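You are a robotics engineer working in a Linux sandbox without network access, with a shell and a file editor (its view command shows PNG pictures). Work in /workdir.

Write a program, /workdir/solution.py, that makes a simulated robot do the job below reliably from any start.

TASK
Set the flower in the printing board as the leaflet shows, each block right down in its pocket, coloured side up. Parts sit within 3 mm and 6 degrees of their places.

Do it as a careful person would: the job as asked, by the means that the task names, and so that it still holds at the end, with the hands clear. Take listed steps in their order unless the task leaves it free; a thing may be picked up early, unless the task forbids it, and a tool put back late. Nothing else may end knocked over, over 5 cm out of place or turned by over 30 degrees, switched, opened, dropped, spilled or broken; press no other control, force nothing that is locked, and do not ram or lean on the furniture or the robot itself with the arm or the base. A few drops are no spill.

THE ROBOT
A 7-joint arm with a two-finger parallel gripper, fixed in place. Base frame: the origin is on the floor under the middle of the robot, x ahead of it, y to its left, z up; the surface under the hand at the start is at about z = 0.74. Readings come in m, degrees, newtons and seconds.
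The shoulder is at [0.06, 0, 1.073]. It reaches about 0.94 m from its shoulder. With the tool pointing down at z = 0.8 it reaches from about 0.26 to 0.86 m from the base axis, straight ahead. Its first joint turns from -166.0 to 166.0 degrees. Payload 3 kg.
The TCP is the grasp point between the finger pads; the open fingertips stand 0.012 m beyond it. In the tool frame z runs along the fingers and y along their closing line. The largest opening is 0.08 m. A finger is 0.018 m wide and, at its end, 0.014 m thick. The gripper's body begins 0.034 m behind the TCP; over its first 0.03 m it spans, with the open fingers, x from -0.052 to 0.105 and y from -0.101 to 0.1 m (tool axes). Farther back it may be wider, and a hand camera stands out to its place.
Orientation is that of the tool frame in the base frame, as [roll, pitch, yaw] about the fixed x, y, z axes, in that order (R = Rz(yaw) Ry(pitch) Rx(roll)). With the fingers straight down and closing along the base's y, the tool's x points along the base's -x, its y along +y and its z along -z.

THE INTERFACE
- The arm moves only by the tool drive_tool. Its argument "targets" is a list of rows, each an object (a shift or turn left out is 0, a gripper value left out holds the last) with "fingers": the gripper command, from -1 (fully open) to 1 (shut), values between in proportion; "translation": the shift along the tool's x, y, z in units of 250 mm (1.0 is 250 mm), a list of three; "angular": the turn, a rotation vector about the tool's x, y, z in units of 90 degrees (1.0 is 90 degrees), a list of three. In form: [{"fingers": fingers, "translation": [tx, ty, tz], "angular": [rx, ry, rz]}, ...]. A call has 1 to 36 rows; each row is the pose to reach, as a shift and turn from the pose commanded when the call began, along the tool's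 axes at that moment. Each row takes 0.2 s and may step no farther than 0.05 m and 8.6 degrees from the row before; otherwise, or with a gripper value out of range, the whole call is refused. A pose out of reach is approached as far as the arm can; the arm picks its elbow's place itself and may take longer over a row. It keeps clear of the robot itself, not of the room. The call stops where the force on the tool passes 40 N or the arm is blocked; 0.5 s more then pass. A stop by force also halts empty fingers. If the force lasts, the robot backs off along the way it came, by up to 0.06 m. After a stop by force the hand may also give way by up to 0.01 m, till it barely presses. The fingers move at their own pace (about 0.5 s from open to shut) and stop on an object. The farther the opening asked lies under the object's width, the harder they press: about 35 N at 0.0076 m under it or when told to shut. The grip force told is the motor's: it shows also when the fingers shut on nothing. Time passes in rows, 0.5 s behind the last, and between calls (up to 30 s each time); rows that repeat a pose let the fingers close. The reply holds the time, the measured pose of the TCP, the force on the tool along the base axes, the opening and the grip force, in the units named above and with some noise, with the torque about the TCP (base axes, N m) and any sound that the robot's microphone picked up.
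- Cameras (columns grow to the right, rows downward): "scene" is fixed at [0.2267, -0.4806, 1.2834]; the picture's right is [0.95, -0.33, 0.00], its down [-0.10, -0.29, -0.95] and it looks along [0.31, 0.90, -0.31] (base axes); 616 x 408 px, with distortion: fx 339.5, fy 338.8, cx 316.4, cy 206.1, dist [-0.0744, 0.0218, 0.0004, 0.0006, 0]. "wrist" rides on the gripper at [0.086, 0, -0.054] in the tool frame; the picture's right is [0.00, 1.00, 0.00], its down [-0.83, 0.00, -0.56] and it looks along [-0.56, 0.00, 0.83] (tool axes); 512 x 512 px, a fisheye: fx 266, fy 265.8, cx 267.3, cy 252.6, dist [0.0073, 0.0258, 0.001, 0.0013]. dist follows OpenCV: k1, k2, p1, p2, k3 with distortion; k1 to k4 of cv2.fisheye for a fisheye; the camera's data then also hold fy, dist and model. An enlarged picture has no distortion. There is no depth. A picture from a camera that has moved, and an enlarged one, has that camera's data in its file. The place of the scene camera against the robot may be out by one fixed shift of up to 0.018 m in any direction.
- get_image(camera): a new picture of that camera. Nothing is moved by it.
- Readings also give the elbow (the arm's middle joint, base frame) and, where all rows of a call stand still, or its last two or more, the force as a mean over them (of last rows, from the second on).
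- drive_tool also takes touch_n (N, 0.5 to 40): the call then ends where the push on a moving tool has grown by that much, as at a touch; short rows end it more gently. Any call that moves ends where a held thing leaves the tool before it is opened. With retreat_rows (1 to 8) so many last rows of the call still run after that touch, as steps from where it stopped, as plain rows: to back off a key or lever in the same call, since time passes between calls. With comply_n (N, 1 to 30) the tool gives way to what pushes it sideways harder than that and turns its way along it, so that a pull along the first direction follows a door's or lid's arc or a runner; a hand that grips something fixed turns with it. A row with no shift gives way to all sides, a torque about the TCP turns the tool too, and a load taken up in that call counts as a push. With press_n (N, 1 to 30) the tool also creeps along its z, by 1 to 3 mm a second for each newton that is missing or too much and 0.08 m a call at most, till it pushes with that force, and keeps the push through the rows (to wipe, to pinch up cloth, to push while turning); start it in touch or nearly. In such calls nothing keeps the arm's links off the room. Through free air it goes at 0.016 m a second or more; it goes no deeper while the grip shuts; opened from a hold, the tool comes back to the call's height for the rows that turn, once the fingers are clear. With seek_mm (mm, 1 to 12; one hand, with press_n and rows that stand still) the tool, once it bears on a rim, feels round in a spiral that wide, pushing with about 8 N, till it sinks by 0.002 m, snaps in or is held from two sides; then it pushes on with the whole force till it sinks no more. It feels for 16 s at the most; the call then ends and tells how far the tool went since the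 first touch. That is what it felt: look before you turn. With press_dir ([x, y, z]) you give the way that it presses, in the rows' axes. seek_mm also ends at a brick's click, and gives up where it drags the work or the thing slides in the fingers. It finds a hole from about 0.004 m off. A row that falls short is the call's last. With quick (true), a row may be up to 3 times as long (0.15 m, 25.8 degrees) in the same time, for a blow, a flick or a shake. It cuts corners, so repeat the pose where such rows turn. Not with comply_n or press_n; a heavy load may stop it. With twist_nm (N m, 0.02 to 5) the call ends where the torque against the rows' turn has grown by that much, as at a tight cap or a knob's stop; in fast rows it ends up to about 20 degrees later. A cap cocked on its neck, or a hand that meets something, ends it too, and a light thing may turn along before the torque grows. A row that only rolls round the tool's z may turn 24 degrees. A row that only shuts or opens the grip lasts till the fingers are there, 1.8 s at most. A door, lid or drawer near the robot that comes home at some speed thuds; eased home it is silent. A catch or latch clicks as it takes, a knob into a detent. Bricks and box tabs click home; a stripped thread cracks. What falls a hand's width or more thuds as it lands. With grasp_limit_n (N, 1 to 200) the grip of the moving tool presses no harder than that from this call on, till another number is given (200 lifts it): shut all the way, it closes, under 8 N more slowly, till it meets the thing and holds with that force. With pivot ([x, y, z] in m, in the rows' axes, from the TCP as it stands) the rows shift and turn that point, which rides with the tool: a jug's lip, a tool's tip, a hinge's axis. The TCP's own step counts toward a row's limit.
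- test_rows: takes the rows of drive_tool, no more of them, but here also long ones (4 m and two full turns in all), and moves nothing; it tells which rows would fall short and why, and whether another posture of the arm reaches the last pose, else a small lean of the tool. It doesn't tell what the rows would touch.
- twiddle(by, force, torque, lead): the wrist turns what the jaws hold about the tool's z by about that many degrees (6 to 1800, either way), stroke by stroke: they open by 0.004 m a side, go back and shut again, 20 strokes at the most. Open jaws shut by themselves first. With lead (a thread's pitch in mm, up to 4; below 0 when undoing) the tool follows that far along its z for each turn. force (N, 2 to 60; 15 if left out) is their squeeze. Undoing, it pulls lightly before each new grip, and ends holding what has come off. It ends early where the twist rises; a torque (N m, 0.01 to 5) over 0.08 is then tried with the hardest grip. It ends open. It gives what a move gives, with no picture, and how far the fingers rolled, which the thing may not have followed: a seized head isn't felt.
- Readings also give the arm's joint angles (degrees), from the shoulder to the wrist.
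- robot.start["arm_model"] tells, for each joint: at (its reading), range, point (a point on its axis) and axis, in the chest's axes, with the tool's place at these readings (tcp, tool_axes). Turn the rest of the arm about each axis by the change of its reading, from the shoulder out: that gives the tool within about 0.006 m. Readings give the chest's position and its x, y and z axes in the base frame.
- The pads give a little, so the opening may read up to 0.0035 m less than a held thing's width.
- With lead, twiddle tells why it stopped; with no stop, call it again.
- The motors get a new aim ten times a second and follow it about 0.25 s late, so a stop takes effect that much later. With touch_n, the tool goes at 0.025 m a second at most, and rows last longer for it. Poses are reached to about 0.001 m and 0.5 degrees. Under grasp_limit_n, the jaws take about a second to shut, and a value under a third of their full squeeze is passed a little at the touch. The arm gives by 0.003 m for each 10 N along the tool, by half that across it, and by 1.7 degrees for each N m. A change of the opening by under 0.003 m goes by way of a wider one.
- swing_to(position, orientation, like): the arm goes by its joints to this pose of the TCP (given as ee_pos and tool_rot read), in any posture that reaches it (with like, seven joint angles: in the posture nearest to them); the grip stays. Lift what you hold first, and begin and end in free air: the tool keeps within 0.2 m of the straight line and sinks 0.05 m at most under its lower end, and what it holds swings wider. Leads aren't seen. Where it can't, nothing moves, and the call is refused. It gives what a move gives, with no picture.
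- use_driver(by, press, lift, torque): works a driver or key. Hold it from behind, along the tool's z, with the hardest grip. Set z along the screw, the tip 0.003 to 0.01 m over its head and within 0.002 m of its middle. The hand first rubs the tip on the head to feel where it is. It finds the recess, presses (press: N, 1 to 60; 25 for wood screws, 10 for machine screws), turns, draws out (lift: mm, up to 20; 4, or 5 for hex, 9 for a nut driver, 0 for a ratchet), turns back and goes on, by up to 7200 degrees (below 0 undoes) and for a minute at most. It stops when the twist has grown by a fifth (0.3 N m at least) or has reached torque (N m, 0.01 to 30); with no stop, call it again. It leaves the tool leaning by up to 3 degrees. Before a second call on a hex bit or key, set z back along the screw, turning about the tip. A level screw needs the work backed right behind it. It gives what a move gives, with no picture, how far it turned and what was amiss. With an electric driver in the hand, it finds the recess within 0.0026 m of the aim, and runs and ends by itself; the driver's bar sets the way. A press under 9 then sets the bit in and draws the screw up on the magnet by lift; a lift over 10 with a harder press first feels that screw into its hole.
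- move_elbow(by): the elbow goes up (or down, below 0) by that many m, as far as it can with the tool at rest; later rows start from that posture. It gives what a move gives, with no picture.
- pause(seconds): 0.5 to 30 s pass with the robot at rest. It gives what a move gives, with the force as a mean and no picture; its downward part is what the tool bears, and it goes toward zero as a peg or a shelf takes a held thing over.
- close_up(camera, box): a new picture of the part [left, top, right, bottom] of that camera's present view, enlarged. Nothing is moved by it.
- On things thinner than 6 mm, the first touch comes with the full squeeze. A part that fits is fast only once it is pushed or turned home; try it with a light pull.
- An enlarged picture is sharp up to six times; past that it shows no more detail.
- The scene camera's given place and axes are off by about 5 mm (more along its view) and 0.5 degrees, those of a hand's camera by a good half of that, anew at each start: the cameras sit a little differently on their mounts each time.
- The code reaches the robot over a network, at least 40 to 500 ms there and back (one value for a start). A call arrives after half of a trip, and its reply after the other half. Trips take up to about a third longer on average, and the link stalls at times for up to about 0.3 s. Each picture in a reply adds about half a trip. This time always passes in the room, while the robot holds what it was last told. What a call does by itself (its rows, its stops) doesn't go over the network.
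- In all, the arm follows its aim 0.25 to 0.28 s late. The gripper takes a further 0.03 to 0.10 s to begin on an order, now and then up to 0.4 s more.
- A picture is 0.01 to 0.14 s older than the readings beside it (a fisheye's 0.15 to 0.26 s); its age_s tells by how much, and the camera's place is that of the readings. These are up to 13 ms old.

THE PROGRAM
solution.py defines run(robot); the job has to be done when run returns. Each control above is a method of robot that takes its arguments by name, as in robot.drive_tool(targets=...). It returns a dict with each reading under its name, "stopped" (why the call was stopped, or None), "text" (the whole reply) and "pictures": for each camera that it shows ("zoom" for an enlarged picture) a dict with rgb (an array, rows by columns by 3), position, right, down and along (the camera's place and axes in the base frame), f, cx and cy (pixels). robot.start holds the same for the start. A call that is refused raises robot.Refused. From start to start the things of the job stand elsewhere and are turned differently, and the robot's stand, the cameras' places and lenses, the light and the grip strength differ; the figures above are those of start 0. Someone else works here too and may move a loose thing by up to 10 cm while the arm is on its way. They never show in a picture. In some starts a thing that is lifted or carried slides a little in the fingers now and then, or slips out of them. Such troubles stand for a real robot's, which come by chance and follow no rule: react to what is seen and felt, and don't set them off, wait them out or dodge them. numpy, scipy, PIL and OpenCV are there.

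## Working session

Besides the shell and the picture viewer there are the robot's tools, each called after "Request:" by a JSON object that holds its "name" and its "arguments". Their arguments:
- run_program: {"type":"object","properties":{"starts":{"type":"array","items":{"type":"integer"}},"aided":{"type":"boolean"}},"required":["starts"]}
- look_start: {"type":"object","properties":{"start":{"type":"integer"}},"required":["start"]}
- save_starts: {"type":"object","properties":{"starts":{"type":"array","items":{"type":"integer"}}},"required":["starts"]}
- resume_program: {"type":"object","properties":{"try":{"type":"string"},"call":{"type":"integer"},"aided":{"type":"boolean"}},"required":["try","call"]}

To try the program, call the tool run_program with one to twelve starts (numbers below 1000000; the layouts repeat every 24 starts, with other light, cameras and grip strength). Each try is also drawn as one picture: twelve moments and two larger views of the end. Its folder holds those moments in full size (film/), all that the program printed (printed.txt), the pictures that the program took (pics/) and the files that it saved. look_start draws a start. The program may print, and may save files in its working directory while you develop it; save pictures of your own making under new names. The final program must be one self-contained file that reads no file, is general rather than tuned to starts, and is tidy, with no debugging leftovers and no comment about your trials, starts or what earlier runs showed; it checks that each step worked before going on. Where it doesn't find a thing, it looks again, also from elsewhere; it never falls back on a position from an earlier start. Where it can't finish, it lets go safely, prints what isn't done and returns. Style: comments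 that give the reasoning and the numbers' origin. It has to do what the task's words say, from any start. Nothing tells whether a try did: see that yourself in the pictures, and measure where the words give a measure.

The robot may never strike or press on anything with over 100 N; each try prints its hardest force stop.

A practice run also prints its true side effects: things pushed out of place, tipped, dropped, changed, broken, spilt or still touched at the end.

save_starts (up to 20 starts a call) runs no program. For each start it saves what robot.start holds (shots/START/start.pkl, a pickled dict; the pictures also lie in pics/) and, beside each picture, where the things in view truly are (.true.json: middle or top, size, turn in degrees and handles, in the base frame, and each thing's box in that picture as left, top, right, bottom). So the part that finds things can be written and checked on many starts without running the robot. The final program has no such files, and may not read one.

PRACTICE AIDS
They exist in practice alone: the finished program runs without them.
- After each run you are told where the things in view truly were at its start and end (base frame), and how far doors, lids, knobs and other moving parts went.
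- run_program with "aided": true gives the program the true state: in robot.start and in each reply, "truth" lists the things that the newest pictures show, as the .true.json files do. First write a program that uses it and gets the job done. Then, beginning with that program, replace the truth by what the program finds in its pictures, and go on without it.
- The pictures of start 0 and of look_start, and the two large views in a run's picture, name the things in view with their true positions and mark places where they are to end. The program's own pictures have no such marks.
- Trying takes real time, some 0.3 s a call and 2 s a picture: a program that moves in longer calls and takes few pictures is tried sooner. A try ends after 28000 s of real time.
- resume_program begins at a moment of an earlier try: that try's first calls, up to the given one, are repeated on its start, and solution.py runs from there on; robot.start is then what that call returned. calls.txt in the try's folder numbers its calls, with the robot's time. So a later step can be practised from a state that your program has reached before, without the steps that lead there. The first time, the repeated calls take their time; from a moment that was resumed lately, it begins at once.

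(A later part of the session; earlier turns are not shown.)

Request:
{"name": "run_program", "arguments": {"starts": [55,56,74,76,78,131]}}

```text
start 55: the program ran to its end; ended at 500 s after 274 calls; force stops 0; side effects: none; picture: runs/022_start55/film.png
truly, at the start (base frame, m): flower centre block middle [0.621, 0.216, 0.751], turned 92.0 degrees; yellow petal block middle [0.715, 0.211, 0.752], turned -45.0 degrees; orange petal block middle [0.647, -0.118, 0.752], turned -17.0 degrees; yellow petal block middle [0.734, -0.189, 0.752], turned -72.0 degrees; orange petal block middle [0.606, 0.287, 0.752], turned 28.0 degrees; yellow petal block middle [0.728, -0.112, 0.752], turned -120.0 degrees; orange petal block middle [0.796, 0.263, 0.752], turned -148.0 degrees; stalk block middle [0.674, -0.411, 0.751], turned 153.0 degrees; leaf block middle [0.872, -0.295, 0.752], turned -12.0 degrees; leaf block middle [0.672, 0.374, 0.752], turned 158.0 degrees
truly, at the end (base frame, m): flower centre block middle [0.725, 0.05, 0.763], turned 92.0 degrees; yellow petal block middle [0.772, 0.077, 0.764], turned 30.0 degrees; orange petal block middle [0.773, 0.023, 0.764], turned -30.0 degrees; yellow petal block middle [0.726, -0.005, 0.764], turned -90.0 degrees; orange petal block middle [0.725, 0.105, 0.764], turned 91.0 degrees; yellow petal block middle [0.677, 0.077, 0.764], turned 150.0 degrees; orange petal block middle [0.677, 0.022, 0.764], turned -148.0 degrees; stalk block middle [0.599, 0.05, 0.764], turned 180.0 degrees; leaf block middle [0.592, 0.102, 0.764], turned 60.0 degrees; leaf block middle [0.591, -0.001, 0.764], turned -60.0 degrees; flower leaflet middle [0.979, 0.131, 0.873], turned -84.0 degrees
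                                                                                                                                                                                                                                                                                                                                                                                                                                                                                                                                                                                                                                                                                                                                                                                                                                                                                                                                                                                                                                                                                                                                                                                                                                                                                                                                                                                                                                                                                                                                                                                                                                                                                                                                                                                                                                                                                                                                                                                                                                                                                                                                                                                                                                                                                                                                                                                                                                                                                                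                                                                                                  .

start 56: the program ran to its end; ended at 568 s after 272 calls; force stops 0; side effects: none; picture: runs/022_start56/film.png
truly, at the start (base frame, m): flower centre block middle [0.214, 0.528, 0.751], turned -52.0 degrees; yellow petal block middle [0.271, 0.65, 0.752], turned 53.0 degrees; orange petal block middle [0.541, 0.364, 0.752], turned -144.0 degrees; yellow petal block middle [0.355, 0.306, 0.752], turned -97.0 degrees; orange petal block middle [0.136, 0.696, 0.752], turned -35.0 degrees; yellow petal block middle [0.656, 0.554, 0.752], turned 64.0 degrees; orange petal block middle [0.296, 0.765, 0.752], turned -73.0 degrees; stalk block middle [0.715, 0.288, 0.751], turned 53.0 degrees; leaf block middle [0.667, 0.413, 0.752], turned 13.0 degrees; leaf block middle [0.065, 0.757, 0.752], turned 63.0 degrees
truly, at the end (base frame, m): flower centre block middle [0.477, 0.618, 0.763], turned -36.0 degrees; yellow petal block middle [0.424, 0.604, 0.764], turned -164.0 degrees; orange petal block middle [0.439, 0.657, 0.764], turned 135.0 degrees; yellow petal block middle [0.516, 0.58, 0.764], turned -45.0 degrees; orange petal block middle [0.53, 0.633, 0.764], turned 13.0 degrees; yellow petal block middle [0.491, 0.671, 0.764], turned 75.0 degrees; orange petal block middle [0.464, 0.566, 0.764], turned -104.0 degrees; stalk block middle [0.388, 0.529, 0.764], turned 45.0 degrees; leaf block middle [0.42, 0.487, 0.764], turned -14.0 degrees; leaf block middle [0.346, 0.562, 0.764], turned 106.0 degrees; flower leaflet middle [0.574, 0.864, 0.873], turned -34.0 degrees
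                                                                                                                                                                                                                                                                                                                                                                                                                                                                                                                                                                                                                                                                                                                                                                                                                                                                                                                                                                                                                                                                                                                                                                                                                                                                                                                                                                                                                                                                                                                                                                                                                                                                                                                                                                                                                                                                                                                                                                                                                                                                                                                                                                                                                                                                                                                                                                                                                                                                                                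                                                                                                  .

start 74: the program ran to its end; ended at 459 s after 263 calls; force stops 0; side effects: none; picture: runs/022_start74/film.png
truly, at the start (base frame, m): flower centre block middle [0.638, 0.094, 0.751], turned 172.0 degrees; yellow petal block middle [0.793, 0.055, 0.752], turned 74.0 degrees; orange petal block middle [0.656, -0.278, 0.752], turned -89.0 degrees; yellow petal block middle [0.563, -0.296, 0.752], turned 155.0 degrees; orange petal block middle [0.726, 0.198, 0.752], turned -3.0 degrees; yellow petal block middle [0.719, -0.286, 0.752], turned 176.0 degrees; orange petal block middle [0.712, 0.061, 0.752], turned -6.0 degrees; stalk block middle [0.744, -0.423, 0.751], turned 8.0 degrees; leaf block middle [0.806, -0.275, 0.752], turned -119.0 degrees; leaf block middle [0.576, 0.264, 0.752], turned 142.0 degrees
truly, at the end (base frame, m): flower centre block middle [0.725, -0.1, 0.763], turned 172.0 degrees; yellow petal block middle [0.773, -0.073, 0.764], turned 30.0 degrees; orange petal block middle [0.678, -0.128, 0.764], turned -149.0 degrees; yellow petal block middle [0.677, -0.073, 0.764], turned 150.0 degrees; orange petal block middle [0.725, -0.046, 0.764], turned 90.0 degrees; yellow petal block middle [0.725, -0.156, 0.764], turned -91.0 degrees; orange petal block middle [0.773, -0.128, 0.764], turned -31.0 degrees; stalk block middle [0.6, -0.1, 0.764], turned 0.0 degrees; leaf block middle [0.591, -0.153, 0.764], turned -60.0 degrees; leaf block middle [0.591, -0.048, 0.764], turned 61.0 degrees; flower leaflet middle [0.992, -0.063, 0.873], turned -84.0 degrees
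                                                                                                                                                                                                                                                                                                                                                                                                                                                                                                                                                                                                                                                                                                                                                                                                                                                                                                                                                                                                                                                                                                                                                                                                                                                                                                                                                                                                                                                                                                                                                                                                                                                                                                                                                                                                                                                                                                                                                                                                                                                                                                                                                                                                                                                                                                                                                                                                                                                                                                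                                                                                                  .

start 76: the program ran to its end; ended at 672 s after 351 calls; force stops 0; side effects: none; picture: runs/022_start76/film.png
truly, at the start (base frame, m): flower centre block middle [0.411, 0.327, 0.751], turned -131.0 degrees; yellow petal block middle [0.428, 0.545, 0.752], turned -39.0 degrees; orange petal block middle [0.659, 0.294, 0.752], turned -147.0 degrees; yellow petal block middle [0.728, 0.251, 0.752], turned 146.0 degrees; orange petal block middle [0.239, 0.432, 0.752], turned 46.0 degrees; yellow petal block middle [0.812, 0.444, 0.752], turned 69.0 degrees; orange petal block middle [0.548, 0.644, 0.752], turned -3.0 degrees; stalk block middle [0.807, 0.199, 0.751], turned 45.0 degrees; leaf block middle [0.806, 0.308, 0.752], turned 73.0 degrees; leaf block middle [0.327, 0.721, 0.752], turned -118.0 degrees
truly, at the end (base frame, m): flower centre block middle [0.618, 0.478, 0.763], turned -116.0 degrees; yellow petal block middle [0.658, 0.438, 0.764], turned -45.0 degrees; orange petal block middle [0.604, 0.424, 0.764], turned -105.0 degrees; yellow petal block middle [0.565, 0.464, 0.764], turned -165.0 degrees; orange petal block middle [0.58, 0.516, 0.764], turned 135.0 degrees; yellow petal block middle [0.633, 0.53, 0.764], turned 74.0 degrees; orange petal block middle [0.671, 0.491, 0.764], turned 15.0 degrees; stalk block middle [0.529, 0.388, 0.764], turned 45.0 degrees; leaf block middle [0.487, 0.419, 0.764], turned 104.0 degrees; leaf block middle [0.561, 0.346, 0.764], turned -15.0 degrees; flower leaflet middle [0.798, 0.695, 0.873], turned -47.0 degrees
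                                                                                                                                                                                                                                                                                                                                                                                                                                                                                                                                                                                                                                                                                                                                                                                                                                                                                                                                                                                                                                                                                                                                                                                                                                                                                                                                                                                                                                                                                                                                                                                                                                                                                                                                                                                                                                                                                                                                                                                                                                                                                                                                                                                                                                                                                                                                                                                                                                                                                                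                                                                                                  .

start 78: the program ran to its end; ended at 579 s after 273 calls; force stops 0; side effects: none; picture: runs/022_start78/film.png
truly, at the start (base frame, m): flower centre block middle [0.532, 0.032, 0.751], turned -129.0 degrees; yellow petal block middle [0.743, 0.08, 0.752], turned -173.0 degrees; orange petal block middle [0.541, -0.247, 0.752], turned -13.0 degrees; yellow petal block middle [0.58, -0.314, 0.752], turned 177.0 degrees; orange petal block middle [0.687, 0.167, 0.752], turned 1.0 degrees; yellow petal block middle [0.753, -0.249, 0.752], turned -45.0 degrees; orange petal block middle [0.704, 0.223, 0.752], turned -28.0 degrees; stalk block middle [0.667, -0.488, 0.751], turned -64.0 degrees; leaf block middle [0.766, -0.403, 0.752], turned -178.0 degrees; leaf block middle [0.611, 0.324, 0.752], turned -112.0 degrees
truly, at the end (base frame, m): flower centre block middle [0.725, -0.1, 0.763], turned -129.0 degrees; yellow petal block middle [0.724, -0.155, 0.764], turned -90.0 degrees; orange petal block middle [0.772, -0.128, 0.764], turned -30.0 degrees; yellow petal block middle [0.677, -0.073, 0.764], turned 150.0 degrees; orange petal block middle [0.725, -0.045, 0.764], turned 91.0 degrees; yellow petal block middle [0.773, -0.072, 0.764], turned 30.0 degrees; orange petal block middle [0.678, -0.127, 0.764], turned -149.0 degrees; stalk block middle [0.6, -0.1, 0.764], turned -179.0 degrees; leaf block middle [0.591, -0.152, 0.764], turned -60.0 degrees; leaf block middle [0.592, -0.047, 0.764], turned 61.0 degrees; flower leaflet middle [0.993, -0.052, 0.873], turned -97.0 degrees
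                                                                                                                                                                                                                                                                                                                                                                                                                                                                                                                                                                                                                                                                                                                                                                                                                                                                                                                                                                                                                                                                                                                                                                                                                                                                                                                                                                                                                                                                                                                                                                                                                                                                                                                                                                                                                                                                                                                                                                                                                                                                                                                                                                                                                                                                                                                                                                                                                                                                                                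                                                                                                  .

start 131: the program ran to its end; ended at 682 s after 325 calls; force stops 0; side effects: none; picture: runs/022_start131/film.png
truly, at the start (base frame, m): flower centre block middle [0.369, -0.295, 0.751], turned -161.0 degrees; yellow petal block middle [0.662, -0.327, 0.752], turned -90.0 degrees; orange petal block middle [0.248, -0.494, 0.752], turned 138.0 degrees; yellow petal block middle [0.253, -0.601, 0.752], turned -80.0 degrees; orange petal block middle [0.643, -0.252, 0.752], turned 43.0 degrees; yellow petal block middle [0.385, -0.666, 0.752], turned 22.0 degrees; orange petal block middle [0.717, -0.43, 0.752], turned 88.0 degrees; stalk block middle [0.165, -0.663, 0.751], turned 17.0 degrees; leaf block middle [0.368, -0.813, 0.752], turned -19.0 degrees; leaf block middle [0.783, -0.246, 0.752], turned -6.0 degrees
truly, at the end (base frame, m): flower centre block middle [0.513, -0.513, 0.763], turned -146.0 degrees; yellow petal block middle [0.473, -0.552, 0.764], turned -135.0 degrees; orange petal block middle [0.459, -0.498, 0.764], turned 164.0 degrees; yellow petal block middle [0.565, -0.527, 0.764], turned -15.0 degrees; orange petal block middle [0.552, -0.474, 0.764], turned 46.0 degrees; yellow petal block middle [0.498, -0.46, 0.764], turned 105.0 degrees; orange petal block middle [0.526, -0.566, 0.764], turned -75.0 degrees; stalk block middle [0.424, -0.424, 0.764], turned -45.0 degrees; leaf block middle [0.382, -0.455, 0.764], turned -104.0 degrees; leaf block middle [0.455, -0.382, 0.764], turned 15.0 degrees; flower leaflet middle [0.706, -0.697, 0.873], turned -130.0 degrees
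                                                                                                                                                                                                                                                                                                                                                                                                                                                                                                                                                                                                                                                                                                                                                                                                                                                                                                                                                                                                                                                                                                                                                                                                                                                                                                                                                                                                                                                                                                                                                                                                                                                                                                                                                                                                                                                                                                                                                                                                                                                                                                                                                                                                                                                                                                                                                                                                                                                                                                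                                                                                                  .
```

```bash
cd /workdir && python3 dev/brief.py 22 2>&1 | head -120; wc -l src/*.py; cat build.sh
```

```text
#### 022_start131 pics 70 | b0.9 l0.93 l0.77 yoyoyo ['[ 512.29 -513.39  759.0.96']
  held min 0.91 sits min 0.92 seeks 5 steps 13
 sought [-0.57 2.61 2.3 ]
 held [-0.47 -0.21 1.09] [ 0.01 -7.3 -2.31] 0.91
  == yellow petal 218.4
 STOP 238 stopped in row 12: the held thing left the tool;  [0.5334, -0.4813, 0.8134] [-36.8, 42.2, -9.7, 97.0, 9.7, 41.6, 68.2]
 lying yellow petal [ 596 -410 763] [-0.02 0.03 1. ] [0.95, 0.95, 0.08, 0.5, 0.5]
 pushed [ 0.53 -0.17 -0.15] [1.4, 1.9, 5.8] 2.850649911926184
  == orange petal 357.1
 STOP 374 stopped in row 3: the held thing left the tool;  [0.6479, -0.2462, 0.7977] [-41.8, 40.6, 19.9, 105, -21.9, 37.9, -52.0]
 held [-0.78 -0.97 0.56] [-0. 0.02 -4.02] 0.94
 plan leaf 21.89 DETOUR [ 0.26 -0.57 0.76] [ 362 -814 762] -14.8 grip [165 40. 0.] 0.016
 SHORT [-121, 98.8, 78.7, 70.9, -75.9, 39.5, -209] 0.4286607667066352
 plan leaf 29.31 DETOUR [ 0.26 -0.57 0.76] [ 368 -813 762] -18.9 grip [ 90. 40. -10.] 0.012
 UNTANGLE 578 [-121, 98.8, 78.7, 70.9, -75.9, 39.5, -209]
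 -> [-71.8, 5.8, -1.0, 120, 0.1, 53.5, 0.1] [ 0.23 0.29 -0.2 ] [0.1 0. 0.05]
 plan leaf 29.31 DETOUR [ 0.3 -0.56 0.76] [ 368 -813 762] -18.9 grip [ 90. 40. -10.] 0.012
filled 10 681
#### 022_start55 pics 59 | b0.89 l0.89 l0.78 yoyoyo ['[725.19  50.11 760.19]0.97']
  held min 0.85 sits min 0.88 seeks 8 steps 11
 held [ 2.32 -0.96 -0.37] [ 0.02 4.46 -3.29] 0.91
 plan leaf 6.49 direct [ 872 -294 763] -12.0 grip [ 0. -20. 0.] 0.016
  == leaf 434.2
 STOP 451 stopped in row 11: the held thing left the tool;  [0.7592, -0.1545, 0.814] [-26.8, 44.5, 14.7, 100, 0.2, 18.0, -31.6]
filled 10 499
#### 022_start56 pics 59 | b0.88 l0.86 l0.73 yoyoyo ['[477.01 618.6  759.47]0.97']
  held min 0.92 sits min 0.86 seeks 6 steps 11
  == yellow petal 115.3
 STOP 136 stopped in row 1: the held thing left the tool;  [0.2351, 0.6045, 0.798] [66.1, 37.4, 7.8, 108, -8.6, 34.7, 25.0]
filled 10 567
#### 022_start74 pics 58 | b0.88 l0.82 l0.66 yoyoyo ['[725.17 -99.92 759.75]0.96']
  held min 0.92 sits min 0.93 seeks 6 steps 10
 plan leaf 5.98 direct [ 807 -274 762] -120 grip [180 -20. 0.] 0.016
filled 10 458
#### 022_start76 pics 71 | b0.89 l0.88 l0.71 yoyoyo ['[618.53 477.26 759.89]0.96']
  held min 0.86 sits min 0.9 seeks 3 steps 16
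  == yellow petal 100.2
 STOP 117 stopped in row 1: the held thing left the tool;  [0.4358, 0.5402, 0.813] [42.8, 40.2, 13.4, 101, -13.3, 40.1, -77.9]
 held [ 3.94 -0.09 -0.96] [-0.03 4.2 -4.19] 0.86
 plan yellow petal 29.62 DETOUR [0.62 0.19 0.76] [810 442 762] -116 grip [-30. 40. -0.] 0.016
 gripped 0.0267 0.03305266765378455 [ 0.66 -1.18 1.25]
 pushed [-0.07 0.31 -0.26] [2.0, 1.3, 3.5] 2.6999115343769864
 pushed [0.04 0.04 0.15] [-3.6, 1.3, 4.4] 3.1475922650318067
 plan orange petal 4.28 direct [547 644 762] 176 grip [180 -15. 0.] 0.016
  == stalk 413.7
 STOP 431 stopped in row 12: the held thing left the tool;  [0.6423, 0.3117, 0.7988] [35.5, 40.1, -7.7, 104, 12.6, 31.0, -25.8]
 pushed [ 0.52 0.27 -0.26] [2.8, -0.1, 2.4] 2.728742624535929
  == leaf 518.3
 STOP 535 stopped in row 2: the held thing left the tool;  [0.7905, 0.2991, 0.8151] [15.1, 60.8, 9.0, 63.7, 0.7, 49.9, -55.9]
 lying leaf [753 337 752] [-0.23 -0.97 -0.01] [0.98, 0.98, 0.33, 0.27, 0.14]
 plan leaf 11.47 DETOUR [0.57 0.28 0.77] [753 337 752] 78.7 grip [-10. 0. 90.] 0.016
filled 10 671
#### 022_start78 pics 61 | b0.88 l0.87 l0.7 yoyoyo ['[ 725.3  -100.13  759.0.96']
  held min 0.84 sits min 0.8 seeks 7 steps 10
 lying stalk [ 726 -501 763] [-0. -0.04 1. ] [1.0, 0.95, 0.3, 0.49, 0.5]
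 plan stalk 4.65 direct [ 726 -501 763] -61.8 grip [180 15. 0.] 0.016
 sits [ 2.36 -0.95 -1.27] 7.3 0.8
filled 10 578
   93 src/10_head.py
  100 src/20_kit.py
  134 src/30_view.py
  103 src/40_board.py
  169 src/50_blocks.py
  166 src/60_arm.py
  200 src/70_plan.py
  490 src/80_job.py
    8 src/90_run.py
 1463 total
#!/bin/bash
cd /workdir
if [ "$1" = final ]; then cat src/[0-9]*.py | grep -v '#DBG' > solution.py; else cat src/[0-9]*.py > solution.py; fi
python3 -c "import ast;ast.parse(open('/workdir/solution.py').read())"; wc -l solution.py
```

```bash
cd /workdir && cat src/10_head.py src/20_kit.py src/30_view.py
```

```text
"""Set the ten blocks of the printing flower into their pockets, as the leaflet shows.

The pockets leave only 0.7 mm of play a side, and the hand camera sits a few mm off its given
place.  So the camera is first calibrated on the board, which is screwed down.  Then each block
is measured where it lies, again in the fingers over its pocket, felt down to the pocket's floor
and checked by sight.  Lengths are in m, angles in degrees, and a pose is a 4 x 4 matrix.
"""
import contextlib
import functools
import itertools
from collections import Counter, namedtuple

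import cv2
import numpy as np
from numpy.linalg import inv, norm
from scipy.interpolate import CubicSpline
from scipy.ndimage import gaussian_filter1d
from scipy.optimize import least_squares
from scipy.spatial.transform import Rotation

MM = 0.001


class GiveUp(Exception):
    """The job can't be carried on."""


# ---------------------------------------------------------------------------------- geometry

def shift(x=0.0, y=0.0, z=0.0):
    pose = np.eye(4)
    pose[:3, 3] = x, y, z
    return pose


def turn(x=0.0, y=0.0, z=0.0):
    """The turn by this rotation vector."""
    pose = np.eye(4)
    pose[:3, :3] = cv2.Rodrigues(np.radians([x, y, z]))[0]
    return pose


def rotation_vector(pose):
    return Rotation.from_matrix(pose[:3, :3]).as_rotvec(degrees=True)


def carried(pose, points):
    """Points of a pose's own frame in its parent's; also for a stack of poses."""
    offset = pose[:3, 3] if pose.ndim == 2 else pose[:, None, :3, 3]
    return np.asarray(points) @ np.swapaxes(pose[..., :3, :3], -1, -2) + offset


def at_height(points, z):
    points = np.asarray(points, float)
    return np.concatenate([points, np.full(points.shape[:-1] + (1,), z)], -1)


def unit(vectors):
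    return vectors / (norm(vectors, axis=-1, keepdims=True) + 1e-12)


def lattice(*axes):
    return np.array(list(itertools.product(*axes)), float)


def yaw_of(pose):
    return np.degrees(np.arctan2(pose[..., 1, 0], pose[..., 0, 0]))


def tilt_of(pose):
    return np.degrees(np.arccos(np.clip(pose[..., 2, 2], -1, 1)))


def apart(a, b):
    return norm(a[:3, 3] - b[:3, 3])


def difference(a, b):
    """How unlike poses are: 0.1 for each 6 mm or 4 degrees."""
    return norm((a - b) * (1, 1, 1, 16), axis=(-2, -1))


def levelled(pose):
    return shift(*pose[:3, 3]) @ turn(z=yaw_of(pose))


def between(a, b, part):
    """The pose so far along the straight way from a to b."""
    pose = a @ turn(*(part * rotation_vector(inv(a) @ b)))
    pose[:3, 3] += part * (b[:3, 3] - a[:3, 3])
    return pose


# ----------------------------------------------------------------------------------- the kit
# Its sizes are measured in calibrated close-ups, its heights by touch.

TABLE_Z = 0.74               # as given; only for the first search, then the board tells it
BOARD_THICKNESS = 20 * MM
POCKET_DEPTH = 8 * MM
PLAY = 0.7 * MM              # between a block and its pocket's wall
BLOCK_HEIGHT = 23 * MM
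CAP_HEIGHT = 9 * MM
# A block is a wooden foot under a coloured cap with a small bevel.  The cap's three edges, as
# (inset from the foot's outline, z):
CAP_EDGES = ((1.2 * MM, 0.0), (0.0, -1.2 * MM), (0.0, -CAP_HEIGHT))


class Shape:
    """A block's outline.  Its frame: the middle of the top face, x to the tip, z up."""

    def __init__(self, half_rim, fitting_turns):
        """half_rim: points (mm) on one side of the pocket's rim, from the tip to the other end."""
        half = np.array(half_rim, float) * MM
        loop = np.vstack([half, half[-2:0:-1] * (1, -1), half[:1]])
        run = np.r_[0, np.cumsum(norm(np.diff(loop, axis=0), axis=1))]
        curve = CubicSpline(run, loop, bc_type="periodic")
        along = np.linspace(0, run[-1], 120, endpoint=False)
        self.tangents = at_height(unit(curve(along, 1)), 0)
        self.normals = np.cross(self.tangents, (0, 0, 1))
        self.rim = at_height(curve(along), 0)
        self.cap = [self.ring(*edge) for edge in CAP_EDGES]
        self.foot = [self.ring(0, -CAP_HEIGHT), self.ring(0, -BLOCK_HEIGHT)]
        self.hull = np.vstack([self.ring(0, 0), self.foot[1]])[::3]
        self.fitting_turns = fitting_turns
        # The painted surface in pieces: their middles, and normals that are as long as their areas.
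        cell, edge = 4 * MM, np.float32(self.cap[1][:, :2])
        top = [place for place in cell * lattice(*[np.arange(-12.5, 13)] * 2)
               if cv2.pointPolygonTest(edge, tuple(place), False) > 0]
        self.skin = np.vstack([at_height(top, 0), self.ring(0, -0.2 * CAP_HEIGHT)[::4],
                               self.ring(0, -0.8 * CAP_HEIGHT)[2::4]])
        self.areas = np.vstack([[(0, 0, cv2.contourArea(edge) / len(top))] * len(top),
                                *(self.normals[first::4] * along[4] * CAP_HEIGHT / 2 for first in (0, 2))])
        self.middle = at_height(np.mean(top, 0), -BLOCK_HEIGHT / 2)      # its centre of mass

    def ring(self, inset, z):
        return self.rim - (PLAY + inset) * self.normals + (0, 0, z)


def slot(length, width):
    """Half the rim of a slot with round ends; a circle if it is as long as wide."""
    angles = np.linspace(0, np.pi / 2, 9)[:-1]
    straight = (length - width) / 2
    end = np.c_[straight + width / 2 * np.cos(angles), width / 2 * np.sin(angles)]
    side = [(x, width / 2) for x in np.linspace(straight, -straight, int(straight) + 1)]
    return np.vstack([end, side, end[::-1] * (-1, 1)])


DISC = Shape(slot(39.3, 39.3), range(0, 360, 30))
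BAR = Shape(slot(95.2, 15.6), (0, 180))
PETAL = Shape([(27.64, 0), (27.36, 1.13), (26.74, 2.07), (25.15, 3.53), (21.32, 5.86),
               (15.21, 8.69), (7.87, 11.45), (0.31, 13.54), (-7.47, 14.6), (-14.17, 14.17),
               (-19.52, 12.51), (-23.97, 9.17), (-26.82, 4.42), (-27.59, 0)], (0,))
LEAF = Shape([(34.74, 0), (34.1, 1.31), (33.09, 2.14), (31.24, 3.11), (26.25, 5.29),
              (18.65, 8.22), (9.65, 11.3), (0.5, 13.89), (-8.88, 15.41), (-17.02, 15.51),
              (-23.66, 14.11), (-29.49, 10.71), (-33.42, 5.3), (-34.56, 0)], (0,))

Kind = namedtuple("Kind", "name shape colour count")
CENTRE = Kind("flower centre", DISC, "brown", 1)
YELLOW = Kind("yellow petal", PETAL, "yellow", 3)
ORANGE = Kind("orange petal", PETAL, "orange", 3)
STALK = Kind("stalk", BAR, "green", 1)
LEAVES = Kind("leaf", LEAF, "green", 2)
KINDS = (CENTRE, YELLOW, ORANGE, STALK, LEAVES)          # in the order of the leaflet's steps

# The board's frame: on its top face in the middle of the flower, x away from the stalk.
BOARD_CORNERS = at_height([(-0.185, -0.1), (0.085, -0.1), (0.085, 0.1), (-0.185, 0.1)], 0)
BOARD_MIDDLE = BOARD_CORNERS.mean(0)
PETAL_ANGLES = range(30, 360, 60)
RIMS = ([(DISC, shift())]
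        + [(PETAL, turn(z=angle) @ shift(55 * MM) @ turn(z=180)) for angle in PETAL_ANGLES]
        + [(BAR, shift(-126 * MM))]
        + [(LEAF, shift(-134 * MM, side * 52 * MM) @ turn(z=side * 60)) for side in (1, -1)])

# The leaflet's frame: on the table under the middle of its lower edge, x to its back.  On the
# card, places are (to the right, up) from there.
LEAFLET_SIZE = (0.425, 0.305)
LEAFLET_LEAN = 31
LEAFLET_DRAWINGS = MM * np.array([                       # the corners of its eight brown boards
    [(-174, 248), (-107, 233), (-132, 160), (-195, 177)],
    [(-102, 241), (-2, 218), (-2, 141), (-102, 141)],
    [(29, 232), (97, 219), (72, 145), (4, 159)], [(131, 234), (198, 220), (173, 146), (106, 160)],
    [(-193, 108), (-104, 108), (-106, 8), (-203, 26)], [(-74, 102), (-6, 89), (-31, 15), (-98, 29)],
    [(28, 114), (96, 100), (71, 27), (3, 41)], [(112, 116), (190, 116), (190, 12), (112, 12)]])
DRAWN_FLOWER = MM * np.array((151, 83))                  # in the drawing "from above"
DRAWN_PETAL_RADIUS = 24 * MM


def on_card(places):
    """Places on the card as points of the leaflet's frame."""
    lean = np.radians(LEAFLET_LEAN)
    return np.asarray(places) @ [(0, -1, 0), (np.sin(lean), 0, np.cos(lean))] + (0, 0, 3 * MM)


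# ---------------------------------------------------------------------------------- pictures

def colour_cast(rgb):
    """The camera's tint, from all that is nearly grey: mostly the table."""
    pixels = rgb[::4, ::4].reshape(-1, 3).astype(float)
    high, low = pixels.max(1), pixels.min(1)
    grey = pixels[(high > 50) & (high < 250) & (low > 0.75 * high)]
    return np.median(grey / grey.mean(1, keepdims=True), 0) if len(grey) else np.ones(3)


def paints(rgb, lenient=False):
    """Which pixels show each paint.  Hue and saturation are about: brown 20, 0.45; orange 23, 0.75;
    yellow 42, 0.8; green 100, 0.45; bare wood 23 to 35, up to 0.55.  Where red is overexposed, all
    warm hues drift up.  The 12 grey levels that are added keep shadows from looking coloured."""
    hue, value = cv2.cvtColor(np.float32(rgb), cv2.COLOR_RGB2HSV)[..., 0], rgb.max(-1)
    saturation = np.ptp(rgb, axis=-1) / (value + 12)
    vivid = saturation > np.interp(hue, (36, 46), (0.58, 0.42)) - 0.1 * lenient
    reddish = hue < np.interp(value, (70, 235), (30, 36))
    redder_than_wood = hue < np.interp(saturation, (0.27, 0.5), (20.5, 25)) + 3 * lenient
    return {"brown": redder_than_wood & (abs(saturation - 0.46) < 0.19 + 0.06 * lenient),
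            "orange": vivid & reddish,
            "yellow": vivid & ~reddish & (hue < 65),
            "green": (hue >= 65) & (hue < 135) & (saturation > 0.22),
            "wood": ~vivid & (hue < 45) & (saturation > 0.2)}


def tint(rgb):
    """Colours with most of their brightness taken out, so that a shadow's edge counts for little."""
    return np.concatenate([0.3 * rgb, 400 * (rgb + 4) / (rgb + 4).sum(-1, keepdims=True)], -1)


class View:
    """A picture with its camera's lens and pose (x right, y down, z ahead)."""

    def __init__(self, picture, mount=np.eye(4), cast=None):
        self.cast = colour_cast(picture["rgb"]) if cast is None else cast
        self.rgb = np.float32(picture["rgb"] / self.cast)
        self.size = np.array(self.rgb.shape[1::-1])
        axes = np.transpose([picture["right"], picture["down"], picture["along"]])
        self.given = shift(*picture["position"])
        self.given[:3, :3] = Rotation.from_matrix(axes).as_matrix()
        self.mount = mount
        self.focal = np.array([picture["f"], picture.get("fy", picture["f"])])
        self.middle = np.array([picture["cx"], picture["cy"]])
        self.model, self.dist = picture.get("model"), picture.get("dist")

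    @property
    def pose(self):
        return self.given @ self.mount

    @property
    def eye(self):
        return self.pose[:3, 3]

    def pixels(self, points):
        """Where points appear, by OpenCV's lens models."""
        local = carried(inv(self.pose), points)
        flat, ahead = local[..., :2], local[..., 2:]
        if self.model == "fisheye":
            angle = np.arctan2(norm(flat, axis=-1, keepdims=True), ahead)
            flat = unit(flat) * angle * np.polyval([*self.dist[3::-1], 1], angle ** 2)
        else:
            flat = flat / np.maximum(ahead, 1e-3)
            if self.dist is not None:
                k1, k2, p1, p2, k3 = self.dist
                r2 = (flat ** 2).sum(-1, keepdims=True)
                flat = (flat * (np.polyval([k3, k2, k1, 1], r2) + 2 * flat @ [[p2], [p1]])
                        + r2 * (p2, p1))
        return np.clip(flat * self.focal + self.middle, -9999, 9999)

    def rays(self, pixels):
        """The directions in which pixels look."""
        flat = (np.reshape(pixels, (-1, 1, 2)) - self.middle) / self.focal
        if self.dist is not None:
            lens = cv2.fisheye if self.model == "fisheye" else cv2
            flat = lens.undistortPoints(flat, np.eye(3), np.array(self.dist, float))
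        return unit(at_height(flat[:, 0], 1)) @ self.pose[:3, :3].T

    def on_level(self, pixels, z):
        rays = self.rays(pixels)
        return self.eye + rays * (z - self.eye[2]) / np.minimum(rays[:, 2:], -1e-3)

    def shows(self, points, border=3):
        pixels = self.pixels(points)
        inside = ((pixels > border) & (pixels < self.size - 1 - border)).all(-1)
        if self.model == "fisheye":                      # its corners are black
            inside &= norm(pixels - self.middle, axis=-1) < 0.57 * self.size[0] - border
        return inside

    def sample(self, points, image=None):
        """The picture's colours, or another image's values, at a 2-D array of points."""
        pixels = np.float32(self.pixels(points))
        return cv2.remap(self.rgb if image is None else image, pixels, None, cv2.INTER_LINEAR)

    def outline(self, points):
        """The mask of a convex body."""
        mask = np.zeros(self.rgb.shape[:2], np.uint8)
        hull = cv2.convexHull(np.int32(np.round(16 * self.pixels(points))))
        return cv2.fillConvexPoly(mask, hull, 1, shift=4).astype(bool)

    def colour_masks(self):
        return paints(cv2.GaussianBlur(self.rgb, (0, 0), 0.8))


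def find_edges(view, points, tangents, outward, reach, weigh, measure=np.asarray):
    """Search the picture across a model's outline, up to `reach` either way.

    weigh(inner colours, outer colours) tells how much a step looks like the edge sought.  Gives
    which points found one, and the normals of the planes through the camera and these edges.
    """
    sight = points - view.eye
    across = unit(np.cross(tangents, sight))
    across *= np.sign((across * outward).sum(1, keepdims=True))
    per_metre = norm(view.pixels(points + MM * across) - view.pixels(points), axis=1) / MM
    step = 0.5 / max(np.median(per_metre), 100)          # half a pixel
    side = 5                                             # steps from an edge to clean colour
    count = int(max(reach / step, 4)) + side
    offsets = step * np.arange(-count, count + 1)
    lines = points[:, None] + across[:, None] * offsets[:, None]
    colours = view.sample(lines)
    slope = norm(gaussian_filter1d(measure(colours), 1.5, axis=1, order=1), axis=2)[:, side:-side]
    smooth = gaussian_filter1d(colours, 1.5, axis=1)
    score = slope * weigh(smooth[:, :-2 * side], smooth[:, 2 * side:])
    rows, last = np.arange(len(points)), slope.shape[1] - 2
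    best = np.clip(score.argmax(1), 1, last)
    found = (score[rows, best] > 0.5) & view.shows(lines[:, [0, -1]]).all(1)
    for _ in range(2):                                   # on to the slope's own peak
        best = np.clip(best - 1 + np.argmax([slope[rows, best + k] for k in (-1, 0, 1)], 0), 1, last)
    before, peak, after = (slope[rows, best + k] for k in (-1, 0, 1))
    fraction = np.clip((before - after) / (2 * np.minimum(before - 2 * peak + after, -1e-6)), -1, 1)
    edges = sight + across * (offsets[best + side] + step * fraction)[:, None]
    return found, unit(np.cross(tangents, edges))[found]
```

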